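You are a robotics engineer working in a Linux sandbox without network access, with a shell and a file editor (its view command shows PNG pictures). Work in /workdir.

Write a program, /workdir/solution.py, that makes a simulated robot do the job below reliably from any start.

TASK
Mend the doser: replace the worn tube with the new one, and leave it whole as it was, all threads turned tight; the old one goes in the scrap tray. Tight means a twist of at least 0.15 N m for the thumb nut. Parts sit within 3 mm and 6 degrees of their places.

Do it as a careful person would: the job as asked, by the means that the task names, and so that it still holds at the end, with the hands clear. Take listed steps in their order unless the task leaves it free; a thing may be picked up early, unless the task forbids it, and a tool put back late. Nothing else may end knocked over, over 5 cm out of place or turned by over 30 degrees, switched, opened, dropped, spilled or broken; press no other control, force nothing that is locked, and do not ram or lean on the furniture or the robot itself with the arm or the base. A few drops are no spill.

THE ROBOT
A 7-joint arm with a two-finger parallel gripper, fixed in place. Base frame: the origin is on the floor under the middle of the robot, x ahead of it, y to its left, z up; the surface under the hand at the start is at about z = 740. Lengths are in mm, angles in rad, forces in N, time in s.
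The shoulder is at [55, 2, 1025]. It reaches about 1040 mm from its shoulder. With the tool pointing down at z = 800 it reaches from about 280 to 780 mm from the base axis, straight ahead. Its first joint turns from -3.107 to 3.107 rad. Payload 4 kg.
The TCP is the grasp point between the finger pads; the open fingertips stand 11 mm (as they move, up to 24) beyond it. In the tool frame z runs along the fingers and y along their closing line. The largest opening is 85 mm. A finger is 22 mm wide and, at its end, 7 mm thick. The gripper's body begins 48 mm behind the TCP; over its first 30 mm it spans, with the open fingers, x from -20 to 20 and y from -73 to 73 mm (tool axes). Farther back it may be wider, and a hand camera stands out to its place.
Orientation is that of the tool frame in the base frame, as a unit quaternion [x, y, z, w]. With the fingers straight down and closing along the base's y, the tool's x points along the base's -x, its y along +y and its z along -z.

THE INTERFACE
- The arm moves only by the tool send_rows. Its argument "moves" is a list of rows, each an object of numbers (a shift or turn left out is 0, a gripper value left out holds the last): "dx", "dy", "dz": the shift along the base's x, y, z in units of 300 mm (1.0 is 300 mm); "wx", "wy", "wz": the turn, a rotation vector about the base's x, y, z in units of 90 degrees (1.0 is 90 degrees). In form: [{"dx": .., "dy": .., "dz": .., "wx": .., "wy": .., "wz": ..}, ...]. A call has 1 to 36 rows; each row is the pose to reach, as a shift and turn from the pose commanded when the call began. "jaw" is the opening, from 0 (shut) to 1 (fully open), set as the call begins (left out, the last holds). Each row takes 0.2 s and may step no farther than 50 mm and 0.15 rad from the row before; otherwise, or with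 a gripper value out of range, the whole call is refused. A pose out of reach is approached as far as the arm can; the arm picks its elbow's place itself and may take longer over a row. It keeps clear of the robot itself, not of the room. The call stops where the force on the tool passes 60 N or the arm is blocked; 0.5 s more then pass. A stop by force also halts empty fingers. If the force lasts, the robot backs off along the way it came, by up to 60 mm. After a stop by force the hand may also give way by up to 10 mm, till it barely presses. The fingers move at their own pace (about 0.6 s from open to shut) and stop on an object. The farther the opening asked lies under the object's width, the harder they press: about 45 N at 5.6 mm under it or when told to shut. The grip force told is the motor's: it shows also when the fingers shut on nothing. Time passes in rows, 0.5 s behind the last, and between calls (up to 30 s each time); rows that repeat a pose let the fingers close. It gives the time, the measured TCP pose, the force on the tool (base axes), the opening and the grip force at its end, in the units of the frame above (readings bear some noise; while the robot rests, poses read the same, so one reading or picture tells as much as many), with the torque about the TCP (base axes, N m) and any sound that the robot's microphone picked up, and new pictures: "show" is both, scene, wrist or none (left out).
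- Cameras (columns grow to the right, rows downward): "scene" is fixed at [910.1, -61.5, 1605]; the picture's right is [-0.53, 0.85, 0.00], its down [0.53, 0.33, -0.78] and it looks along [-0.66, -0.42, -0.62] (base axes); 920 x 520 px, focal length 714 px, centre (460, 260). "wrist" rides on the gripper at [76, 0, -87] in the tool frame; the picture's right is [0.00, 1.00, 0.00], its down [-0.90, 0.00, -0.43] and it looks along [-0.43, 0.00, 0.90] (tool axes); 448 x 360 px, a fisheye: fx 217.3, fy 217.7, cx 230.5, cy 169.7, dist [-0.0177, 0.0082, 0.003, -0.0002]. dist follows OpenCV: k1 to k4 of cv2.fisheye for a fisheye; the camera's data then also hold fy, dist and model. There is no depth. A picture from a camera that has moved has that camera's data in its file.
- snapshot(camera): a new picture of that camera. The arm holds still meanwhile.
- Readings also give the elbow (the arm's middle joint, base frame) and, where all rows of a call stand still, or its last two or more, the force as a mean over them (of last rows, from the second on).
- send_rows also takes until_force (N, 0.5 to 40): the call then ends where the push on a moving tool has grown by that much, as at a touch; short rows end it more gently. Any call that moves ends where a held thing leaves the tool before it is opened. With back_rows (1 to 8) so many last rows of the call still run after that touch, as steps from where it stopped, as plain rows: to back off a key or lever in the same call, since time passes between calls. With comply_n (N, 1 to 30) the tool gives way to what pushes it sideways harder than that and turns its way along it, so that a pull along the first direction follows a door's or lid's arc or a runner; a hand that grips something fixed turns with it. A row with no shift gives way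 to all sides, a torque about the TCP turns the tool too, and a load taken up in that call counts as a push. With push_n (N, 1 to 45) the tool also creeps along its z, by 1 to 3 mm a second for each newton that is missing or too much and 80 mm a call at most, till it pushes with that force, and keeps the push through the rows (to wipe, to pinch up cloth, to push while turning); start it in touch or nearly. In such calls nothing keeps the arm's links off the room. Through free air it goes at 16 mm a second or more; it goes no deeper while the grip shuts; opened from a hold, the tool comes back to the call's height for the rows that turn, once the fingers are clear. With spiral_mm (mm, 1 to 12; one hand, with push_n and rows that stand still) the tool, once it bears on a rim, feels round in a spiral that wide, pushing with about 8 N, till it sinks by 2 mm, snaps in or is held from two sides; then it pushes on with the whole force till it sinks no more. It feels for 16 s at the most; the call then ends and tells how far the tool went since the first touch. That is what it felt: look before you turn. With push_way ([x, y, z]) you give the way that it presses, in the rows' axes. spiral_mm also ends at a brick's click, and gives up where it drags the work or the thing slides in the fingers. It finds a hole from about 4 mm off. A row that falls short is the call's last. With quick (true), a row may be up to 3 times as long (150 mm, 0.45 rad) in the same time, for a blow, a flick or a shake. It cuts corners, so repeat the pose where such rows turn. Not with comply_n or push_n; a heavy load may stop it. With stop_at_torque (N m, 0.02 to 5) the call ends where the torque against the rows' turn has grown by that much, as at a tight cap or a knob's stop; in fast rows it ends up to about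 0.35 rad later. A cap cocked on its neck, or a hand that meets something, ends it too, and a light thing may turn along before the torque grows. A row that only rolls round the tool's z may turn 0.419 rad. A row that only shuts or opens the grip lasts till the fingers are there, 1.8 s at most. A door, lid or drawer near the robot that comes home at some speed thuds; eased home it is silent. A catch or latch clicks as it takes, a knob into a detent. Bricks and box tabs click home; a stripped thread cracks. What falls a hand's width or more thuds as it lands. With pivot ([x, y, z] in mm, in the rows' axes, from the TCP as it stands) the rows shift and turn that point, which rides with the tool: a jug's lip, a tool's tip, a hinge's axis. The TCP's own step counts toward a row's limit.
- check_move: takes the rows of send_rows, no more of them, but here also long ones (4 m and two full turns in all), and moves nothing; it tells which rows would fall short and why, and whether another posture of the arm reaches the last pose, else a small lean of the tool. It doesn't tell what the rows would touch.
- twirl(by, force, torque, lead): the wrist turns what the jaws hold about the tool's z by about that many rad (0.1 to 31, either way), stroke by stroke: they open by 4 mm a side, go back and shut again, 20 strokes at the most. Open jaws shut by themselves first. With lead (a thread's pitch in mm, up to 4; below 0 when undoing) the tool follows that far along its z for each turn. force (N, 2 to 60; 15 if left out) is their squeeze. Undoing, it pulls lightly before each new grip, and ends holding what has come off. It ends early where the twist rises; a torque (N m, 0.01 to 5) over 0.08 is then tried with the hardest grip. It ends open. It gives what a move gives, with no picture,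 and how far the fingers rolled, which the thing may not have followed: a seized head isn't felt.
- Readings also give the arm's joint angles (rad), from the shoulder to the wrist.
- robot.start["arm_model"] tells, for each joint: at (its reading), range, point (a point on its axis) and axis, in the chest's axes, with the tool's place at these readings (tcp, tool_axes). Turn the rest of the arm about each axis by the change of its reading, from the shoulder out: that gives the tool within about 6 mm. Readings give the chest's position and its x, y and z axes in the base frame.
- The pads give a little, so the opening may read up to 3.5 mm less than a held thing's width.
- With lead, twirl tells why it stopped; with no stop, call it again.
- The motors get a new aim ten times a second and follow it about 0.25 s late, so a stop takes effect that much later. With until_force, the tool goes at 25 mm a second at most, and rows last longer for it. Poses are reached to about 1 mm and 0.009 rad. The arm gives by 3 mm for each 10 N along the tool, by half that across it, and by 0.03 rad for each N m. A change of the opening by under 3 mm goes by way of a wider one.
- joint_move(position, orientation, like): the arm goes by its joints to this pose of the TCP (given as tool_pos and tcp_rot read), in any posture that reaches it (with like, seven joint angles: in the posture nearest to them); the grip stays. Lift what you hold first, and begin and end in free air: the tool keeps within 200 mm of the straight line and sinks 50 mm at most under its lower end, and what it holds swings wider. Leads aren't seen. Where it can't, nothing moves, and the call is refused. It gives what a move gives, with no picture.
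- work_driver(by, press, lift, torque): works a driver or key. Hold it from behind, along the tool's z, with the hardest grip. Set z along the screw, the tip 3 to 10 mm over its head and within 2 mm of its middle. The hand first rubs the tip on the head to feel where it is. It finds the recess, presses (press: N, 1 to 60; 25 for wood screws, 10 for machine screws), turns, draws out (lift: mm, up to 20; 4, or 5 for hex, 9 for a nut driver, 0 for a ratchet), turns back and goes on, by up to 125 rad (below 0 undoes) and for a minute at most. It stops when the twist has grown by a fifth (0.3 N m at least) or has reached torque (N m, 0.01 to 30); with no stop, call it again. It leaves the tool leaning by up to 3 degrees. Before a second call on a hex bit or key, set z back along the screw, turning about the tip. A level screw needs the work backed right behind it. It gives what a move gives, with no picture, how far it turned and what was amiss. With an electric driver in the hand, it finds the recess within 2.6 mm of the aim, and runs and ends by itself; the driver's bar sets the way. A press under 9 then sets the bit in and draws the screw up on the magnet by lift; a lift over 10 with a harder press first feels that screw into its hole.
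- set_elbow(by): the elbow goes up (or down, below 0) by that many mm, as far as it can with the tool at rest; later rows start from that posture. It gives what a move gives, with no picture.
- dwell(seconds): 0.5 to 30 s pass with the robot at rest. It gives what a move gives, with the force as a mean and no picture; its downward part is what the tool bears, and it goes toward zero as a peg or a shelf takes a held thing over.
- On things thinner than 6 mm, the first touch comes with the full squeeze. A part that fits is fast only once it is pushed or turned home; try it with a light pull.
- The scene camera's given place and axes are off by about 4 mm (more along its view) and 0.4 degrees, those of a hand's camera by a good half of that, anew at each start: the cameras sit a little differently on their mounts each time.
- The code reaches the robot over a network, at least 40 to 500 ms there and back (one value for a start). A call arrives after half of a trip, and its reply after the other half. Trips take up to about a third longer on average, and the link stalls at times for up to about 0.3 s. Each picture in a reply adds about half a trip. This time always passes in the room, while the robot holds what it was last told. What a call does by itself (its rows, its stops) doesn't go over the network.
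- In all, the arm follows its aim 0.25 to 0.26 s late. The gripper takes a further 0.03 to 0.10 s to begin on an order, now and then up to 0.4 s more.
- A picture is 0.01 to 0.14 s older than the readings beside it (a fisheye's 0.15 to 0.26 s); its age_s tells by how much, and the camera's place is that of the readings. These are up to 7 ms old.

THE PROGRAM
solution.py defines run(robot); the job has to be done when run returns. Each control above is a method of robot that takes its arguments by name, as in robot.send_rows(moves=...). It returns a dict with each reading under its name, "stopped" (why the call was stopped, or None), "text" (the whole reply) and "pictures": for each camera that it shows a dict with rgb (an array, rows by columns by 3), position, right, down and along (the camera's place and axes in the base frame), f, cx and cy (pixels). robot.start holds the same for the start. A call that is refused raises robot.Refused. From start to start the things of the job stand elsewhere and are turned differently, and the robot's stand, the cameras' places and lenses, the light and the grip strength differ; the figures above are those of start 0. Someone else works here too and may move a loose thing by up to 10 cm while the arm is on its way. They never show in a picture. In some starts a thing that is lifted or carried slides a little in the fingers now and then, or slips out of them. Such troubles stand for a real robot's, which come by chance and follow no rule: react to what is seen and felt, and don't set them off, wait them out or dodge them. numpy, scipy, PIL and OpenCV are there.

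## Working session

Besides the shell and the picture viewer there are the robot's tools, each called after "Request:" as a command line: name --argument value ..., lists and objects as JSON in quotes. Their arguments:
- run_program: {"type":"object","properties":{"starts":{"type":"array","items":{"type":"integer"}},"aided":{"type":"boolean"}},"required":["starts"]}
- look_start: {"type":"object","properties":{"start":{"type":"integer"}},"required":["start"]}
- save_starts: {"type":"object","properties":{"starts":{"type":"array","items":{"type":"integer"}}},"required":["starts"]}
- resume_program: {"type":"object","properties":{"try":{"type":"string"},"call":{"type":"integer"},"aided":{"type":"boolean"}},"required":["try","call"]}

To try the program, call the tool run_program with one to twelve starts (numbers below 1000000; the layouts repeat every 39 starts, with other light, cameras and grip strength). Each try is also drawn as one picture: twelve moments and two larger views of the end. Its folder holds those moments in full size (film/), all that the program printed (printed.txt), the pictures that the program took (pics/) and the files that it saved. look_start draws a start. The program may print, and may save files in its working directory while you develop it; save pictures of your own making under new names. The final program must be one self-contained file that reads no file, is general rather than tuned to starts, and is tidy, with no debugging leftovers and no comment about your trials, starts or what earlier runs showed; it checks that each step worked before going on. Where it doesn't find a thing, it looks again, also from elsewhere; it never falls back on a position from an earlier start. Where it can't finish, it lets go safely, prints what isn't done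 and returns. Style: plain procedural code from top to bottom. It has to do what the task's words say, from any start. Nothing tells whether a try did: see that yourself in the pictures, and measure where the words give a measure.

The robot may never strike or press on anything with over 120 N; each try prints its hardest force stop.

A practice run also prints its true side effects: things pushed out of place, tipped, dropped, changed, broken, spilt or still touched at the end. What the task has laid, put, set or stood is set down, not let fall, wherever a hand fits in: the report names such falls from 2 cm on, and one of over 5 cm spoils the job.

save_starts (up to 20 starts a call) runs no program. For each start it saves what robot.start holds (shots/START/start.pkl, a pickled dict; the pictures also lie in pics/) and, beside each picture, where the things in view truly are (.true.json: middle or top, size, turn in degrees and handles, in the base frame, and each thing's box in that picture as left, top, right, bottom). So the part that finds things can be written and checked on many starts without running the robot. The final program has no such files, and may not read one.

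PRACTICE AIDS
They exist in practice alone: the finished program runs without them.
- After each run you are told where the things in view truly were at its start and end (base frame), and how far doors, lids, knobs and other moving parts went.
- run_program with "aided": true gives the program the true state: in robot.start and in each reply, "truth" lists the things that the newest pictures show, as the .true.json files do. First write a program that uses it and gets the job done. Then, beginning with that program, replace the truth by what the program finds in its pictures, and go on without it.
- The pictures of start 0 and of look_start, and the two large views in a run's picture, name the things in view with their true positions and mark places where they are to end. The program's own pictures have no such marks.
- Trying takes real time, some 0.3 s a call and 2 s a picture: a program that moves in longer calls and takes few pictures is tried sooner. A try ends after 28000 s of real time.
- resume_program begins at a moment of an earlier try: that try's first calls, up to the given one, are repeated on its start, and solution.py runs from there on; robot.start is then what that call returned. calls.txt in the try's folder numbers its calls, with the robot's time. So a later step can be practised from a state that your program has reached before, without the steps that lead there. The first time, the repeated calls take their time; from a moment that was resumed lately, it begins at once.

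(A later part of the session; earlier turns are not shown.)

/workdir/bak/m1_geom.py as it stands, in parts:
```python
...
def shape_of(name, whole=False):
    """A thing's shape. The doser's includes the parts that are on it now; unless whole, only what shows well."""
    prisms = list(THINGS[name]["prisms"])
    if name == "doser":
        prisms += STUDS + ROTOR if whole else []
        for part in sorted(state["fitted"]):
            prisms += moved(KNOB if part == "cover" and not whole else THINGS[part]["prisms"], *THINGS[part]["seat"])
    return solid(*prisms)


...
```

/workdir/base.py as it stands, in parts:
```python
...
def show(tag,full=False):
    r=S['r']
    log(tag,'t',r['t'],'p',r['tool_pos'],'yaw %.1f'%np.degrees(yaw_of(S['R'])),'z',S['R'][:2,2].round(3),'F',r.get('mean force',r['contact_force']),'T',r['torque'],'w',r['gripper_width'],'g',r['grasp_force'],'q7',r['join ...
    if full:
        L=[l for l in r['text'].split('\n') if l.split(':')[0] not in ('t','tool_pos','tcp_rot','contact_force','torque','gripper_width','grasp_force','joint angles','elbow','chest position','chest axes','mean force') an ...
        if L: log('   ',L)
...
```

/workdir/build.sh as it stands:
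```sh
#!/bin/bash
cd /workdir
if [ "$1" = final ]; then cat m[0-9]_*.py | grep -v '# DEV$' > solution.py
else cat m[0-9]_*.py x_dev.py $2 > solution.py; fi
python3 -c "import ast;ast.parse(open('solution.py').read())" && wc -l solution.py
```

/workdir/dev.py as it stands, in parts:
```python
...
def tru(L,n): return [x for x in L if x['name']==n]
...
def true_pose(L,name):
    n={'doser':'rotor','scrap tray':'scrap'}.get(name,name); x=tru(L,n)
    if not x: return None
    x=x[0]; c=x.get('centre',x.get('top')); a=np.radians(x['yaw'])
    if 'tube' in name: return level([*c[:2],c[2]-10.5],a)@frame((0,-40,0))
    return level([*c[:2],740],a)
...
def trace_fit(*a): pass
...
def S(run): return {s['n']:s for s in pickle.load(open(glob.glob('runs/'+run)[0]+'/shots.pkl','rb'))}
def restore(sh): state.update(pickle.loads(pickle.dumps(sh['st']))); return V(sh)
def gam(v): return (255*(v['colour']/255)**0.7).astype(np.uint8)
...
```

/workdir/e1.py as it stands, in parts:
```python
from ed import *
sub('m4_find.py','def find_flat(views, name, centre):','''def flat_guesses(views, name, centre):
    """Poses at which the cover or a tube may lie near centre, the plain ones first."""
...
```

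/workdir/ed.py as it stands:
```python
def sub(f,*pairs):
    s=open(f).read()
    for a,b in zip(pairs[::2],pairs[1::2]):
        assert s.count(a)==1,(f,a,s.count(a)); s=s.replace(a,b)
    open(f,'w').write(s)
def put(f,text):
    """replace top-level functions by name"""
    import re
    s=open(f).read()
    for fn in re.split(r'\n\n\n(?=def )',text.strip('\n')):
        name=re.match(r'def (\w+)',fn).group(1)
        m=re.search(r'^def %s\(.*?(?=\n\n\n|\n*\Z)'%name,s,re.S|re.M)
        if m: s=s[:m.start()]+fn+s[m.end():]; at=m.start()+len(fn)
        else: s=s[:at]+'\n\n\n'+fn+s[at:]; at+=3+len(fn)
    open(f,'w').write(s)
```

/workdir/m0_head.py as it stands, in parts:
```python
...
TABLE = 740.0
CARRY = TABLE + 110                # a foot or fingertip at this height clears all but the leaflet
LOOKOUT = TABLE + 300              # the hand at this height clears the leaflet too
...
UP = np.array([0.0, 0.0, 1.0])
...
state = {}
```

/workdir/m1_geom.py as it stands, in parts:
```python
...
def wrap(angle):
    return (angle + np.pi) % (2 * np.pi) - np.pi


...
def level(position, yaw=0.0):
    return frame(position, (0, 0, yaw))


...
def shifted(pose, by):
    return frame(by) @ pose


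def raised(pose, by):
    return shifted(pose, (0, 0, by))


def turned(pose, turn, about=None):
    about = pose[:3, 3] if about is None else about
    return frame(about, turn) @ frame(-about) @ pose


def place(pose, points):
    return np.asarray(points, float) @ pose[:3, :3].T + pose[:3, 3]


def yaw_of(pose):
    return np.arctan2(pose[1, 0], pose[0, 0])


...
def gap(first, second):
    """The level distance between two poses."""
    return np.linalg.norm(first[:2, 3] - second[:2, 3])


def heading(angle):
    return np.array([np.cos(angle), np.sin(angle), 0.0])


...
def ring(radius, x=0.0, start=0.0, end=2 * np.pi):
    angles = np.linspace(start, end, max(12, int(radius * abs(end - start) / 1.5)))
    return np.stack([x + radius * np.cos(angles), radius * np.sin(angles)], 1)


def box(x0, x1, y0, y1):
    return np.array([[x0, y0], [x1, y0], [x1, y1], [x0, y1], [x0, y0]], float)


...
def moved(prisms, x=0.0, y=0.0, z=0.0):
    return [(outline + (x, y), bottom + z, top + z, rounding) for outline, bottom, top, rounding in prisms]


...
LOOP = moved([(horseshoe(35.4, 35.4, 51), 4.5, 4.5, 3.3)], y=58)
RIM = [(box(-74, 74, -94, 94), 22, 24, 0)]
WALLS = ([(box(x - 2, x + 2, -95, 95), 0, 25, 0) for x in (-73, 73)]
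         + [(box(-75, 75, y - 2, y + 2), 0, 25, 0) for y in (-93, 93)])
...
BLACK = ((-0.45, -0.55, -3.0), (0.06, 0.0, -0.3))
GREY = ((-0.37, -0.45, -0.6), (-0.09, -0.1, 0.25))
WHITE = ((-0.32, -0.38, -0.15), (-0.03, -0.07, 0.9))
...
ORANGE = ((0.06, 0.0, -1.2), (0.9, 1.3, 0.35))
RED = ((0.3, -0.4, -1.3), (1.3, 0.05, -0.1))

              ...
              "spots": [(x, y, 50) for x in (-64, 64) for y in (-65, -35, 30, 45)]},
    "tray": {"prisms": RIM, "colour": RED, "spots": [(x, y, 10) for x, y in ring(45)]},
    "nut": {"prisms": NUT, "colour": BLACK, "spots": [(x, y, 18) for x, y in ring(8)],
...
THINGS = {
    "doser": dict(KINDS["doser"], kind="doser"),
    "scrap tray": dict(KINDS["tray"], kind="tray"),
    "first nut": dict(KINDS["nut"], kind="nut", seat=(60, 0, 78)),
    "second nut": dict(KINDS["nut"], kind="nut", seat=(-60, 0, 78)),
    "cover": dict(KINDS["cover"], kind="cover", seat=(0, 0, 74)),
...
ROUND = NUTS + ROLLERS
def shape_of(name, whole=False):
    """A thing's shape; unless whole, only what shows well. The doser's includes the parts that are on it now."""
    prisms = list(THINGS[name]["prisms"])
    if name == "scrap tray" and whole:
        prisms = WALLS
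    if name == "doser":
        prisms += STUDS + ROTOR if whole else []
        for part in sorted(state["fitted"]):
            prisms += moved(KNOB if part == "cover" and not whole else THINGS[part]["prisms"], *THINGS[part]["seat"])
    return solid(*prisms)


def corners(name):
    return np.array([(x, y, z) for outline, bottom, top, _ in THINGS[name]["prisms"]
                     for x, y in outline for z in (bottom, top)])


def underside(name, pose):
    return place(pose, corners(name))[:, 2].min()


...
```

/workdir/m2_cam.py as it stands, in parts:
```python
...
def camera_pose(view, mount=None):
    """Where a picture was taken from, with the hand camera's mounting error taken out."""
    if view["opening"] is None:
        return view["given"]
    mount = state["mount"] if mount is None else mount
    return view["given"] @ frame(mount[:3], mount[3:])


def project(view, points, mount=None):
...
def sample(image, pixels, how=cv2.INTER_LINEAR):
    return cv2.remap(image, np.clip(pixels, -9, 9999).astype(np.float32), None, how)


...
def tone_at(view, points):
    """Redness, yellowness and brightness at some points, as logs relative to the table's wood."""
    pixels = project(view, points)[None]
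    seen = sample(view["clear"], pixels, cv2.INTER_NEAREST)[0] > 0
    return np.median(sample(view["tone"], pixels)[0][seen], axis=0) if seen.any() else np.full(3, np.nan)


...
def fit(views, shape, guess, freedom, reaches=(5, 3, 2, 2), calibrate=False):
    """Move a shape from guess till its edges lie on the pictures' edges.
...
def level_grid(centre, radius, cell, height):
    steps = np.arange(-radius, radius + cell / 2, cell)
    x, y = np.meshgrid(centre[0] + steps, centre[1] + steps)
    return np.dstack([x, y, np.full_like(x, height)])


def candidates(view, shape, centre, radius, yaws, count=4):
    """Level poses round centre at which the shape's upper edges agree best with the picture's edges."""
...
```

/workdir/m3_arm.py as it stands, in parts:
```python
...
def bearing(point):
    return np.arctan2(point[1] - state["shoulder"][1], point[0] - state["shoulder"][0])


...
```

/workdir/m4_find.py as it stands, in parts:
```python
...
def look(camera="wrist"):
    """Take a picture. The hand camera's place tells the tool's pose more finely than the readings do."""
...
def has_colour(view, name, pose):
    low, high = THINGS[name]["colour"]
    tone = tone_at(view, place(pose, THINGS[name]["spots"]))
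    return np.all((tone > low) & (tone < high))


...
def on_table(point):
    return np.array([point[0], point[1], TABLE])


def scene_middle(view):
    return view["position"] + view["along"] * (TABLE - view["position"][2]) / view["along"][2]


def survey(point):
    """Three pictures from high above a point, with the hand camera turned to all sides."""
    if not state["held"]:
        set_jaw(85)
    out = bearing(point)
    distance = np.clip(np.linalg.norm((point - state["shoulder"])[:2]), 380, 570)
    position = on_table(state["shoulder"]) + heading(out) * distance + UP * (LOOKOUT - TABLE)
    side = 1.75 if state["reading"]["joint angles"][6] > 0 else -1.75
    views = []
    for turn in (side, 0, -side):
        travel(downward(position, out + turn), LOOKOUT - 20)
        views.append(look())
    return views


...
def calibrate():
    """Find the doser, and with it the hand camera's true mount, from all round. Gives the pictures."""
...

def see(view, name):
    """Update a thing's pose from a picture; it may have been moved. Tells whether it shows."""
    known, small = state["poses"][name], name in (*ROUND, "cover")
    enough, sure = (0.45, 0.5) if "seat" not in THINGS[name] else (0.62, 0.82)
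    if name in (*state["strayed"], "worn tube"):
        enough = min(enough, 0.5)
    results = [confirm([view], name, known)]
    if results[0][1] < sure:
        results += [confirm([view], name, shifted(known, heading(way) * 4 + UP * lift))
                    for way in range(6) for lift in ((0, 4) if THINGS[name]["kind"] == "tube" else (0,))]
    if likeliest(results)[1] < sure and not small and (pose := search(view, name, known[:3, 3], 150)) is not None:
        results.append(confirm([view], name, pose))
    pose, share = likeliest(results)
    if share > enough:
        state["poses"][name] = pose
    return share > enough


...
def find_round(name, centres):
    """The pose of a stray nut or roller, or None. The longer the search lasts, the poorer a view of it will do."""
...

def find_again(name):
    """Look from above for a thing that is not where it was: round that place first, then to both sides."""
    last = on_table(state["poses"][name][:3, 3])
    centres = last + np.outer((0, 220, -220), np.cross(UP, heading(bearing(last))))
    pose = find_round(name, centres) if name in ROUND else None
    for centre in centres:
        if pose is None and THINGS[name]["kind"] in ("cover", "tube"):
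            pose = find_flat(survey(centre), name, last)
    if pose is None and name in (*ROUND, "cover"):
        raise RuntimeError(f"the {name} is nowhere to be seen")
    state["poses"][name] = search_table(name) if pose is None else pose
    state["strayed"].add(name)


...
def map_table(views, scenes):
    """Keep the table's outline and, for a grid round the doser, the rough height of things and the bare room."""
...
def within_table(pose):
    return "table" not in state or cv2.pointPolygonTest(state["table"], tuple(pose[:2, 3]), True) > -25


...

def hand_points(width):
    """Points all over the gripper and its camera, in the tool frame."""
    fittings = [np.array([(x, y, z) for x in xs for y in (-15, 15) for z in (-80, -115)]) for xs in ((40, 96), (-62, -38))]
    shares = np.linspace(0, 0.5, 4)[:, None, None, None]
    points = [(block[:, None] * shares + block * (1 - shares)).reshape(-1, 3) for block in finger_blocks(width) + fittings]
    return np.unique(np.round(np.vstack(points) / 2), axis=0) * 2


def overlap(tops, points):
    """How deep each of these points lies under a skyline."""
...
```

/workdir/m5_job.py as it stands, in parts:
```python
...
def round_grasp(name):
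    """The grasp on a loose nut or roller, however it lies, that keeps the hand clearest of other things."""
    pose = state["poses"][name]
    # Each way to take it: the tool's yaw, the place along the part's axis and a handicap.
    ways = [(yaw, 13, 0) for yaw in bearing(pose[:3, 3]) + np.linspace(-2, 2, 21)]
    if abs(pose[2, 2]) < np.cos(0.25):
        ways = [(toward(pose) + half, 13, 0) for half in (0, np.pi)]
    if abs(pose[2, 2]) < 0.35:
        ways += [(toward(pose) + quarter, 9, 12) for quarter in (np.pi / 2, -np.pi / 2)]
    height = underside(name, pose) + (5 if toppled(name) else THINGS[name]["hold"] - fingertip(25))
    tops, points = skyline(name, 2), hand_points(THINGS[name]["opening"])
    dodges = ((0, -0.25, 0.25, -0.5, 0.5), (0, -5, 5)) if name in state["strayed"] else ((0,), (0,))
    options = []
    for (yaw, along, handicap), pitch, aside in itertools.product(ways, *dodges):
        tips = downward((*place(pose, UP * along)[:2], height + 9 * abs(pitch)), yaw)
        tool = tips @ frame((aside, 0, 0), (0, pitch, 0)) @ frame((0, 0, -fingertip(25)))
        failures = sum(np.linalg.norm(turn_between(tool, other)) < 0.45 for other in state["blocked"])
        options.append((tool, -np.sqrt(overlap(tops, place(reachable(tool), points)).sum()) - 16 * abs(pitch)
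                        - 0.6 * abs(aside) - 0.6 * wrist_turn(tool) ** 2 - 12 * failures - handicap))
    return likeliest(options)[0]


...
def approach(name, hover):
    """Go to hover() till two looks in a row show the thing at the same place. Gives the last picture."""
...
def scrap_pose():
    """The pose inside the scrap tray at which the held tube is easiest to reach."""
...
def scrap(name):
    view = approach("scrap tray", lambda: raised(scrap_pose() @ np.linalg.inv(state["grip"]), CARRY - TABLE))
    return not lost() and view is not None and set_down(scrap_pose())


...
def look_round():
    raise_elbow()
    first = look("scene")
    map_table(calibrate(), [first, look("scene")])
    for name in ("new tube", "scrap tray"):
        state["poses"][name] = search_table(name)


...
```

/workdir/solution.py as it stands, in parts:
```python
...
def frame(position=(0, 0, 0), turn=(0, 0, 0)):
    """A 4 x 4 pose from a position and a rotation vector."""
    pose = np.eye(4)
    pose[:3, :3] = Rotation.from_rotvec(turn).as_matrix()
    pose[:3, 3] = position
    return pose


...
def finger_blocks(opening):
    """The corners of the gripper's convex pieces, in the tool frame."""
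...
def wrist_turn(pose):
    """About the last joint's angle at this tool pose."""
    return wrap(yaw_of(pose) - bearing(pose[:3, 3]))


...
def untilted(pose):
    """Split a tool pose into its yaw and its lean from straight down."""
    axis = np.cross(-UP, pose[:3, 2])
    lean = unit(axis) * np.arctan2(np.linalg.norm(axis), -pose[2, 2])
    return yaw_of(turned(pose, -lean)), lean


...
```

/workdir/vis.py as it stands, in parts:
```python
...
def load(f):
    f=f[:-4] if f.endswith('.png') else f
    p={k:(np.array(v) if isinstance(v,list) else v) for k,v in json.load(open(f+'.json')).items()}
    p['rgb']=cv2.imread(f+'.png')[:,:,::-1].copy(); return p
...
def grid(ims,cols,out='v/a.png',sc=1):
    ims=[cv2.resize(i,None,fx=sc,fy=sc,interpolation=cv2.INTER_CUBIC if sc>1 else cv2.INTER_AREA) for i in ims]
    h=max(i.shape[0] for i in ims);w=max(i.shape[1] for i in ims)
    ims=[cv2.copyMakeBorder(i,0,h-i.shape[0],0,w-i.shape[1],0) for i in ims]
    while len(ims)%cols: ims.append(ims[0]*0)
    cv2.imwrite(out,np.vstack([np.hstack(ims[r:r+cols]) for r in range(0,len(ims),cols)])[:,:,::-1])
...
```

```bash
cd /workdir && cat > t17.py <<'E'
from dev import *
import collections
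R=collections.defaultdict(list)
for d in sorted(glob.glob('runs/02[01]_*')+glob.glob('runs/01[569]_*')):
    sh=pickle.load(open(d+'/shots.pkl','rb'))
    for s in sh:
        if not s['pic'].get('model') or 'calibrate' in s['who'] or 'find_again' in s['who'] and s['n']%3: continue
        v=restore(s); T=s['truth'] or []
        items=[(n,true_pose(T,n)) for n in ('doser','new tube','worn tube','scrap tray')]
        items+=[(n,level(np.array(x['centre'])-(0,0,h))) for t,n,h in (('thumb nut','first nut',9),('roller','first roller',9.5),('pump cover','cover',12)) for x in tru(T,t) if x['tilt']<5]
        for n,p in items:
            if p is None or gap(p,v['tool'])>75 or (state['held'] and n not in('doser','scrap tray')): continue
            if 'cover' in state['fitted'] and n in('first roller','new tube','worn tube'): continue
            t=tone_at(v,place(p,THINGS[n]['spots']))
            if not np.isnan(t[0]): R[n].append((d[5:],s['n'],*t))
for n,L in R.items():
    A=np.array([l[2:] for l in L]); lo,hi=THINGS[n]['colour']; bad=~((A>lo)&(A<hi)).all(1)
    print(n,len(L),'bad',bad.sum(),lo,hi); print(np.percentile(A,[0,1,50,99,100],axis=0).T.round(2))
    print(collections.Counter(l[0] for l,b in zip(L,bad) if b))
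E
time python3 t17.py
```

```text
doser 1052 bad 5 (-0.37, -0.45, -0.6) (-0.09, -0.1, 0.25)
[[-0.28 -0.27 -0.22 -0.11 -0.06]
 [-0.31 -0.29 -0.26 -0.21 -0.19]
 [-0.64 -0.35  0.    0.17  0.21]]
Counter({'021_start303': 2, '016_start234': 1, '021_start311': 1, '021_start315': 1})
first nut 542 bad 4 (-0.45, -0.55, -3.0) (0.06, 0.0, -0.3)
[[-0.18 -0.17 -0.15 -0.03  0.01]
 [-0.27 -0.26 -0.23 -0.19 -0.06]
 [-1.28 -1.21 -0.62 -0.31 -0.06]]
Counter({'015_start212': 1, '015_start217': 1, '016_start245': 1, '021_start303': 1})
cover 386 bad 2 (-0.45, -0.55, -3.0) (0.06, 0.0, -0.3)
[[-0.17 -0.17 -0.14 -0.04 -0.01]
 [-0.26 -0.26 -0.23 -0.19 -0.16]
 [-1.31 -1.22 -0.66 -0.32 -0.18]]
Counter({'015_start217': 1, '021_start320': 1})
worn tube 184 bad 0 (-0.12, -0.08, -1.2) (0.2, 0.35, 0.05)
[[-0.03 -0.02  0.03  0.11  0.13]
 [ 0.03  0.04  0.07  0.13  0.14]
 [-0.69 -0.65 -0.36 -0.08 -0.05]]
Counter()
first roller 501 bad 2 (0.06, 0.0, -1.2) (0.9, 1.3, 0.35)
[[ 0.01  0.12  0.33  0.68  0.75]
 [ 0.04  0.12  0.38  0.81  0.86]
 [-0.73 -0.56 -0.17  0.08  0.11]]
Counter({'020_start300': 1, '021_start311': 1})
scrap tray 143 bad 16 (0.3, -0.4, -1.3) (1.3, 0.05, -0.1)
[[ 0.17  0.18  0.58  0.71  0.8 ]
 [-0.17 -0.17 -0.14 -0.01 -0.01]
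 [-1.03 -1.02 -0.71 -0.41 -0.36]]
Counter({'015_start200': 1, '015_start218': 1, '015_start227': 1, '016_start234': 1, '016_start267': 1, '016_start270': 1, '019_start306': 1, '019_start309': 1, '019_start317': 1, '019_start335': 1, '020_start300': 1, '020_start304': 1, '020_start307': 1, '020_start308': 1, '020_start312': 1, '020_start313': 1})
new tube 264 bad 1 (-0.32, -0.38, -0.15) (-0.03, -0.07, 0.9)
[[-0.2  -0.19 -0.13 -0.04 -0.03]
 [-0.28 -0.28 -0.19 -0.14 -0.13]
 [-0.12 -0.06  0.26  0.44  0.45]]
Counter({'021_start303': 1})
real	0m58.499s
user	0m55.512s
sys	0m1.472s
```

```bash
cd /workdir && cat > t18.py <<'E'
from dev import *
ims=[]
lo,hi=((0.25,-0.5,-2.5),(2.5,0.1,0.0))
for r,n in (('021_start315',274),('021_start321',145)):
    v=restore(S(r)[n]); m=np.all((v['tone']>lo)&(v['tone']<hi),2)
    ims+=[gam(v),np.dstack([m*255]*3).astype(np.uint8)]
grid(ims,4)
E
python3 t18.py
```

```text
(no output)
```

View /workdir/v/a.png

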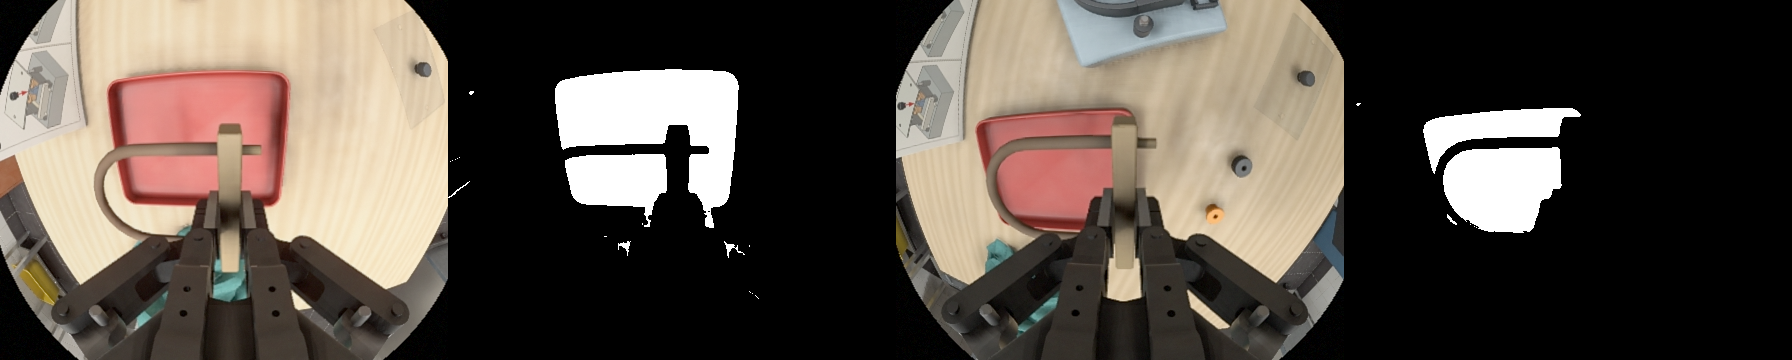

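```bash
cd /workdir && cp m*.py bak/ && cat > t.py <<'E'
from ed import *
sub('m1_geom.py','RIM = [(box(-74, 74, -94, 94), 22, 24, 0)]\n','',
'GREY = ((-0.37, -0.45, -0.6), (-0.09, -0.1, 0.25))','GREY = ((-0.37, -0.45, -0.6), (-0.08, -0.1, 0.25))',
'RED = ((0.3, -0.4, -1.3), (1.3, 0.05, -0.1))','RED = ((0.25, -0.5, -2.5), (2.5, 0.1, 0.0))',
'"tray": {"prisms": RIM, "colour": RED, "spots": [(x, y, 10) for x, y in ring(45)]},','"tray": {"prisms": WALLS, "colour": RED},',
'''    """A thing's shape; unless whole, only what shows well. The doser's includes the parts that are on it now."""
    prisms = list(THINGS[name]["prisms"])
    if name == "scrap tray" and whole:
        prisms = WALLS
''','''    """A thing's shape. The doser's includes the parts that are on it now; unless whole, only what shows well."""
    prisms = list(THINGS[name]["prisms"])
''')
put('m4_find.py','''
def has_colour(view, name, pose, slack=0.0):
    low, high = THINGS[name]["colour"] + np.outer((-slack, slack), (1, 0.3, 3))
    tone = tone_at(view, place(pose, THINGS[name]["spots"]))
    return np.all((tone > low) & (tone < high))


def colour_mask(view, name):
    low, high = THINGS[name]["colour"]
    return view["clear"] * np.all((view["tone"] > low) & (view["tone"] < high), axis=2)


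def confirm(views, name, guess, freedom=None, reaches=(5, 3, 2, 2)):
    """The thing's pose close to guess and the share of its edges that show; no share if its colour is wrong."""
    may_lean = THINGS[name]["kind"] == "tube" or name == "cover" and name in state["strayed"]
    pose = None
    if freedom is None and may_lean and camera_pose(views[0])[2, 3] < LOOKOUT:
        pose, share = fit(views, shape_of(name), guess, (4, 4, 3, 0.02, 0.02, 0.1), reaches)
    if pose is None or underside(name, pose) < TABLE - 1.5:
        pose, share = fit(views, shape_of(name), guess, freedom or (4, 4, 0, 0, 0, 0.1), reaches)
    trace_fit(views, name, guess, pose, share)  # DEV
    # A single picture may be badly exposed, so it gets some slack.
    return pose, share * any(has_colour(view, name, pose, 0.08 * (len(views) == 1)) for view in views)


def likeliest(results):
    return max(results, key=lambda result: result[1], default=(None, 0))


def tray_in(view, centre, radius):
    """The scrap tray's pose from the patch of its colour, or None unless all its sides show."""
    mask = colour_mask(view, "scrap tray")
    grids = [level_grid(centre, radius + 120, 2, TABLE + height) for height in (2, 24)]
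    patch = np.minimum(*(sample(mask, project(view, grid), cv2.INTER_NEAREST) for grid in grids))
    for operation, size in ((cv2.MORPH_OPEN, 3), (cv2.MORPH_CLOSE, 15)):
        patch = cv2.morphologyEx(patch, operation, np.ones((size, size), np.uint8))
    for outline in cv2.findContours(patch, cv2.RETR_EXTERNAL, cv2.CHAIN_APPROX_SIMPLE)[0]:
        middle, sides, angle = cv2.minAreaRect(outline * 2)
        if np.abs(np.sort(sides) - np.ptp(corners("scrap tray")[:, :2], axis=0)).max() < 10:
            return level(on_table(grids[0][0, 0, :2] + middle), np.radians(angle + 90 * (sides[0] > sides[1])))
    return None


def search(view, name, centre, radius):
    """The pose of a large thing that lies level within radius of centre, or None."""
    if name == "scrap tray":
        pose = tray_in(view, centre, radius)
    else:
        yaws = np.radians(np.arange(0, 180 if name == "cover" else 360, 6))
        pose, share = likeliest(confirm([view], name, guess)
                                for guess in candidates(view, shape_of(name), centre, radius, yaws, 12)
                                if has_colour(view, name, guess) and within_table(guess))
        pose = pose if share > (0.66 if THINGS[name]["kind"] == "tube" else 0.45) else None
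    reversible = pose is not None and name in ("cover", "scrap tray")
    return turned(pose, UP * np.pi) if reversible and pose[:3, 0] @ state["poses"].get(name, pose)[:3, 0] < 0 else pose


def search_table(name, views=()):
    """Look for a large thing on the whole table: in these pictures, with the scene camera, then from several places."""
    scene = look("scene")
    middle = scene_middle(scene)
    for round_, centre in enumerate([middle, *abreast(middle, 280)]):
        for view in survey(centre) + [look("scene")] if round_ else [*views, scene]:
            if (pose := search(view, name, centre, 600)) is not None:
                return pose
    raise RuntimeError(f"the {name} is nowhere to be seen")


def see(view, name):
    """Update a thing's pose from a picture; it may have been moved. Tells whether it shows."""
    known = state["poses"][name]
    pose = search(view, name, known[:3, 3], 150) if name == "scrap tray" else refind(view, name, known)
    if pose is not None:
        state["poses"][name] = pose
    return pose is not None


def find_again(name):
    """Look from above for a thing that is not where it was: round that place first, then to both sides."""
    last = on_table(state["poses"][name][:3, 3])
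    centres = abreast(last, 220)
    pose = find_round(name, centres) if name in ROUND else None
    for centre in centres:
        if pose is None and name not in ROUND:
            pose = (find_flat if "seat" in THINGS[name] else find_level)(survey(centre), name, last)
    if pose is None and name in (*ROUND, "cover"):
        raise RuntimeError(f"the {name} is nowhere to be seen")
    state["poses"][name] = search_table(name) if pose is None else pose
    state["strayed"].add(name)
''')
sub('m4_find.py','def see(view, name):','''def refind(view, name, known):
    """The pose of the doser or a part at or round its known pose, or None."""
    enough, sure = (0.45, 0.5) if name == "doser" else (0.5 if name in (*state["strayed"], "worn tube") else 0.62, 0.82)
    results = [confirm([view], name, known)]
    if results[0][1] < sure:
        results += [confirm([view], name, shifted(known, heading(way) * 4 + UP * lift))
                    for way in range(6) for lift in ((0, 4) if THINGS[name]["kind"] == "tube" else (0,))]
    if likeliest(results)[1] < sure and name not in (*ROUND, "cover"):
        if (pose := search(view, name, known[:3, 3], 150)) is not None:
            results.append(confirm([view], name, pose))
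    pose, share = likeliest(results)
    return pose if share > enough else None


def see(view, name):''',
'def find_again(name):','''def find_level(views, name, centre):
    """The pose of the doser or the scrap tray near centre, or None."""
    poses = [pose for view in views if (pose := search(view, name, centre, 260)) is not None]
    return likeliest(confirm(views, name, pose) if name == "doser" else (pose, 1) for pose in poses)[0]


def find_again(name):''',
'def survey(point):','''def abreast(point, distance):
    """A point, and one to each side of it as seen from the robot."""
    return point + np.outer((0, distance, -distance), np.cross(UP, heading(bearing(point))))


def survey(point):''',
'''    low, high = THINGS[name]["colour"]
    masks = [view["clear"] * (1 + np.all((view["tone"] > low) & (view["tone"] < high), axis=2).astype(np.uint8))
             for view in views]
''','''    masks = [view["clear"] + colour_mask(view, name) for view in views]
''')
sub('m5_job.py','12 * failures','25 * failures',
'''    view = approach("scrap tray", lambda: raised(scrap_pose() @ np.linalg.inv(state["grip"]), CARRY - TABLE))''',
'''    view = approach("scrap tray", lambda: raised(scrap_pose() @ np.linalg.inv(state["grip"]), 150))''',
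'''    map_table(calibrate(), [first, look("scene")])
    for name in ("new tube", "scrap tray"):
        state["poses"][name] = search_table(name)
''','''    views = calibrate()
    map_table(views, [first, look("scene")])
    state["poses"]["scrap tray"] = search_table("scrap tray", views)
    state["poses"]["new tube"] = search_table("new tube")
''')
E
python3 t.py && cat > t16.py <<'E'
from dev import *
import collections,time
R=collections.defaultdict(list)
for d in sorted(glob.glob('runs/02[01]_*')+glob.glob('runs/01[569]_*')):
    sh=pickle.load(open(d+'/shots.pkl','rb'))
    tp=[p for s in sh if (p:=true_pose(s['truth'] or [],'scrap tray')) is not None][0]
    mount=sh[-1]['st']['mount']; mid=scene_middle(sh[0]['pic'])
    for s in sh:
        w=s['who']
        key='near' if w.startswith('scrap/approach/look') else 'scene' if w=='look_round/look' else 'high' if w=='look_round/calibrate/survey/look' else 'low' if w=='look_round/calibrate/look' else None
        if not key: continue
        v=restore(s); state['mount']=mount
        p=search(v,'scrap tray',mid,600)
        if p is None: R[key].append((d[5:],s['n'],np.nan,np.nan)); continue
        R[key].append((d[5:],s['n'],round(gap(p,tp),1),round(np.degrees(wrap(2*(yaw_of(p)-yaw_of(tp))))/2,1)))
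for k,L in R.items():
    A=np.array([l[2:] for l in L]); ok=~np.isnan(A[:,0])
    print(k,len(L),'ok',ok.sum(),'err',np.percentile(A[ok,0],[50,95,100]),'yaw',np.abs(A[ok,1]).max())
    if k=='near': print([l[:2] for l,o in zip(L,ok) if not o])
runs={l[0] for l in R['high']}
print('none high:',[r for r in runs if not any(l[0]==r and l[2]<99 for l in R['high'])])
E
time python3 t16.py
```

```text
scene 80 ok 70 err [ 7.55  13.555 21.6  ] yaw 1.3
high 120 ok 69 err [2.   4.12 6.2 ] yaw 2.0
low 120 ok 18 err [2.35 5.66 6.  ] yaw 1.1
near 54 ok 43 err [0.9  2.19 2.4 ] yaw 1.1
[('021_start321', 145), ('021_start321', 147), ('021_start321', 153), ('021_start321', 159), ('021_start321', 165), ('021_start321', 171), ('021_start321', 177), ('021_start321', 183), ('021_start321', 189), ('021_start321', 195), ('021_start321', 201)]
none high: ['021_start315']
real	0m47.981s
user	0m41.305s
sys	0m5.716s
```

```bash
cd /workdir && sed -i 's/round_, centre in enumerate/attempt, centre in enumerate/; s/if round_ else/if attempt else/' m4_find.py && ./build.sh final && awk 'length>120{print FILENAME":"FNR": "$0}' solution.py; python3 -m pyflakes solution.py 2>&1 | head; grep -n "log(\|_true\|trace_fit\|DEV\|scores" solution.py; python3 - <<'E'
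import ast,re
s=open('/workdir/solution.py').read(); t=ast.parse(s)
names=[n.name for n in t.body if isinstance(n,ast.FunctionDef)]+[x.id for n in t.body if isinstance(n,ast.Assign) for x in ast.walk(n.targets[0]) if isinstance(x,ast.Name)]
print('unused',[n for n in names if len(re.findall(r'\b%s\b'%n,s))<2]); print('dups',{n for n in names if names.count(n)>1})
E
```

```text
1412 solution.py
solution.py:930:     fittings = [np.array([(x, y, z) for x in xs for y in (-15, 15) for z in (-80, -115)]) for xs in ((40, 96), (-62, -38))]
solution.py:932:     points = [(block[:, None] * shares + block * (1 - shares)).reshape(-1, 3) for block in finger_blocks(width) + fittings]
solution.py:1187:     pose = level(spots[0], bearing(spots[0]) + np.copysign(1.5 * sideways, wrist_turn(state["tool"])) - untilted(tool)[0])
python3.13: No module named pyflakes
319:    red, green, blue = np.log(smooth).transpose(2, 0, 1)
321:    warm = (clear > 0) & (red > green) & (red - green < 0.4) & (red - blue > 0.12) & (green > np.log(80))
unused ['run']
dups set()
```

```bash
cd /workdir && cat > t.py <<'E'
from ed import *
put('m4_find.py','''
def hand_points(width):
    """Points all over the gripper and its camera, in the tool frame."""
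    blocks = finger_blocks(width) + [np.array([(x, y, z) for x in xs for y in (-15, 15) for z in (-80, -115)])
                                     for xs in ((40, 96), (-62, -38))]
    shares = np.linspace(0, 0.5, 4)[:, None, None, None]
    points = [(block[:, None] * shares + block * (1 - shares)).reshape(-1, 3) for block in blocks]
    return np.unique(np.round(np.vstack(points) / 2), axis=0) * 2
''')
sub('m5_job.py','''    pose = level(spots[0], bearing(spots[0]) + np.copysign(1.5 * sideways, wrist_turn(state["tool"])) - untilted(tool)[0])
''','''    turn = np.copysign(1.5 * sideways, wrist_turn(state["tool"]))
    pose = level(spots[0], bearing(spots[0]) + turn - untilted(tool)[0])
''')
E
python3 t.py && ./build.sh final && awk 'length>120{print FILENAME":"FNR": "$0}' solution.py
```

```text
1414 solution.py
```

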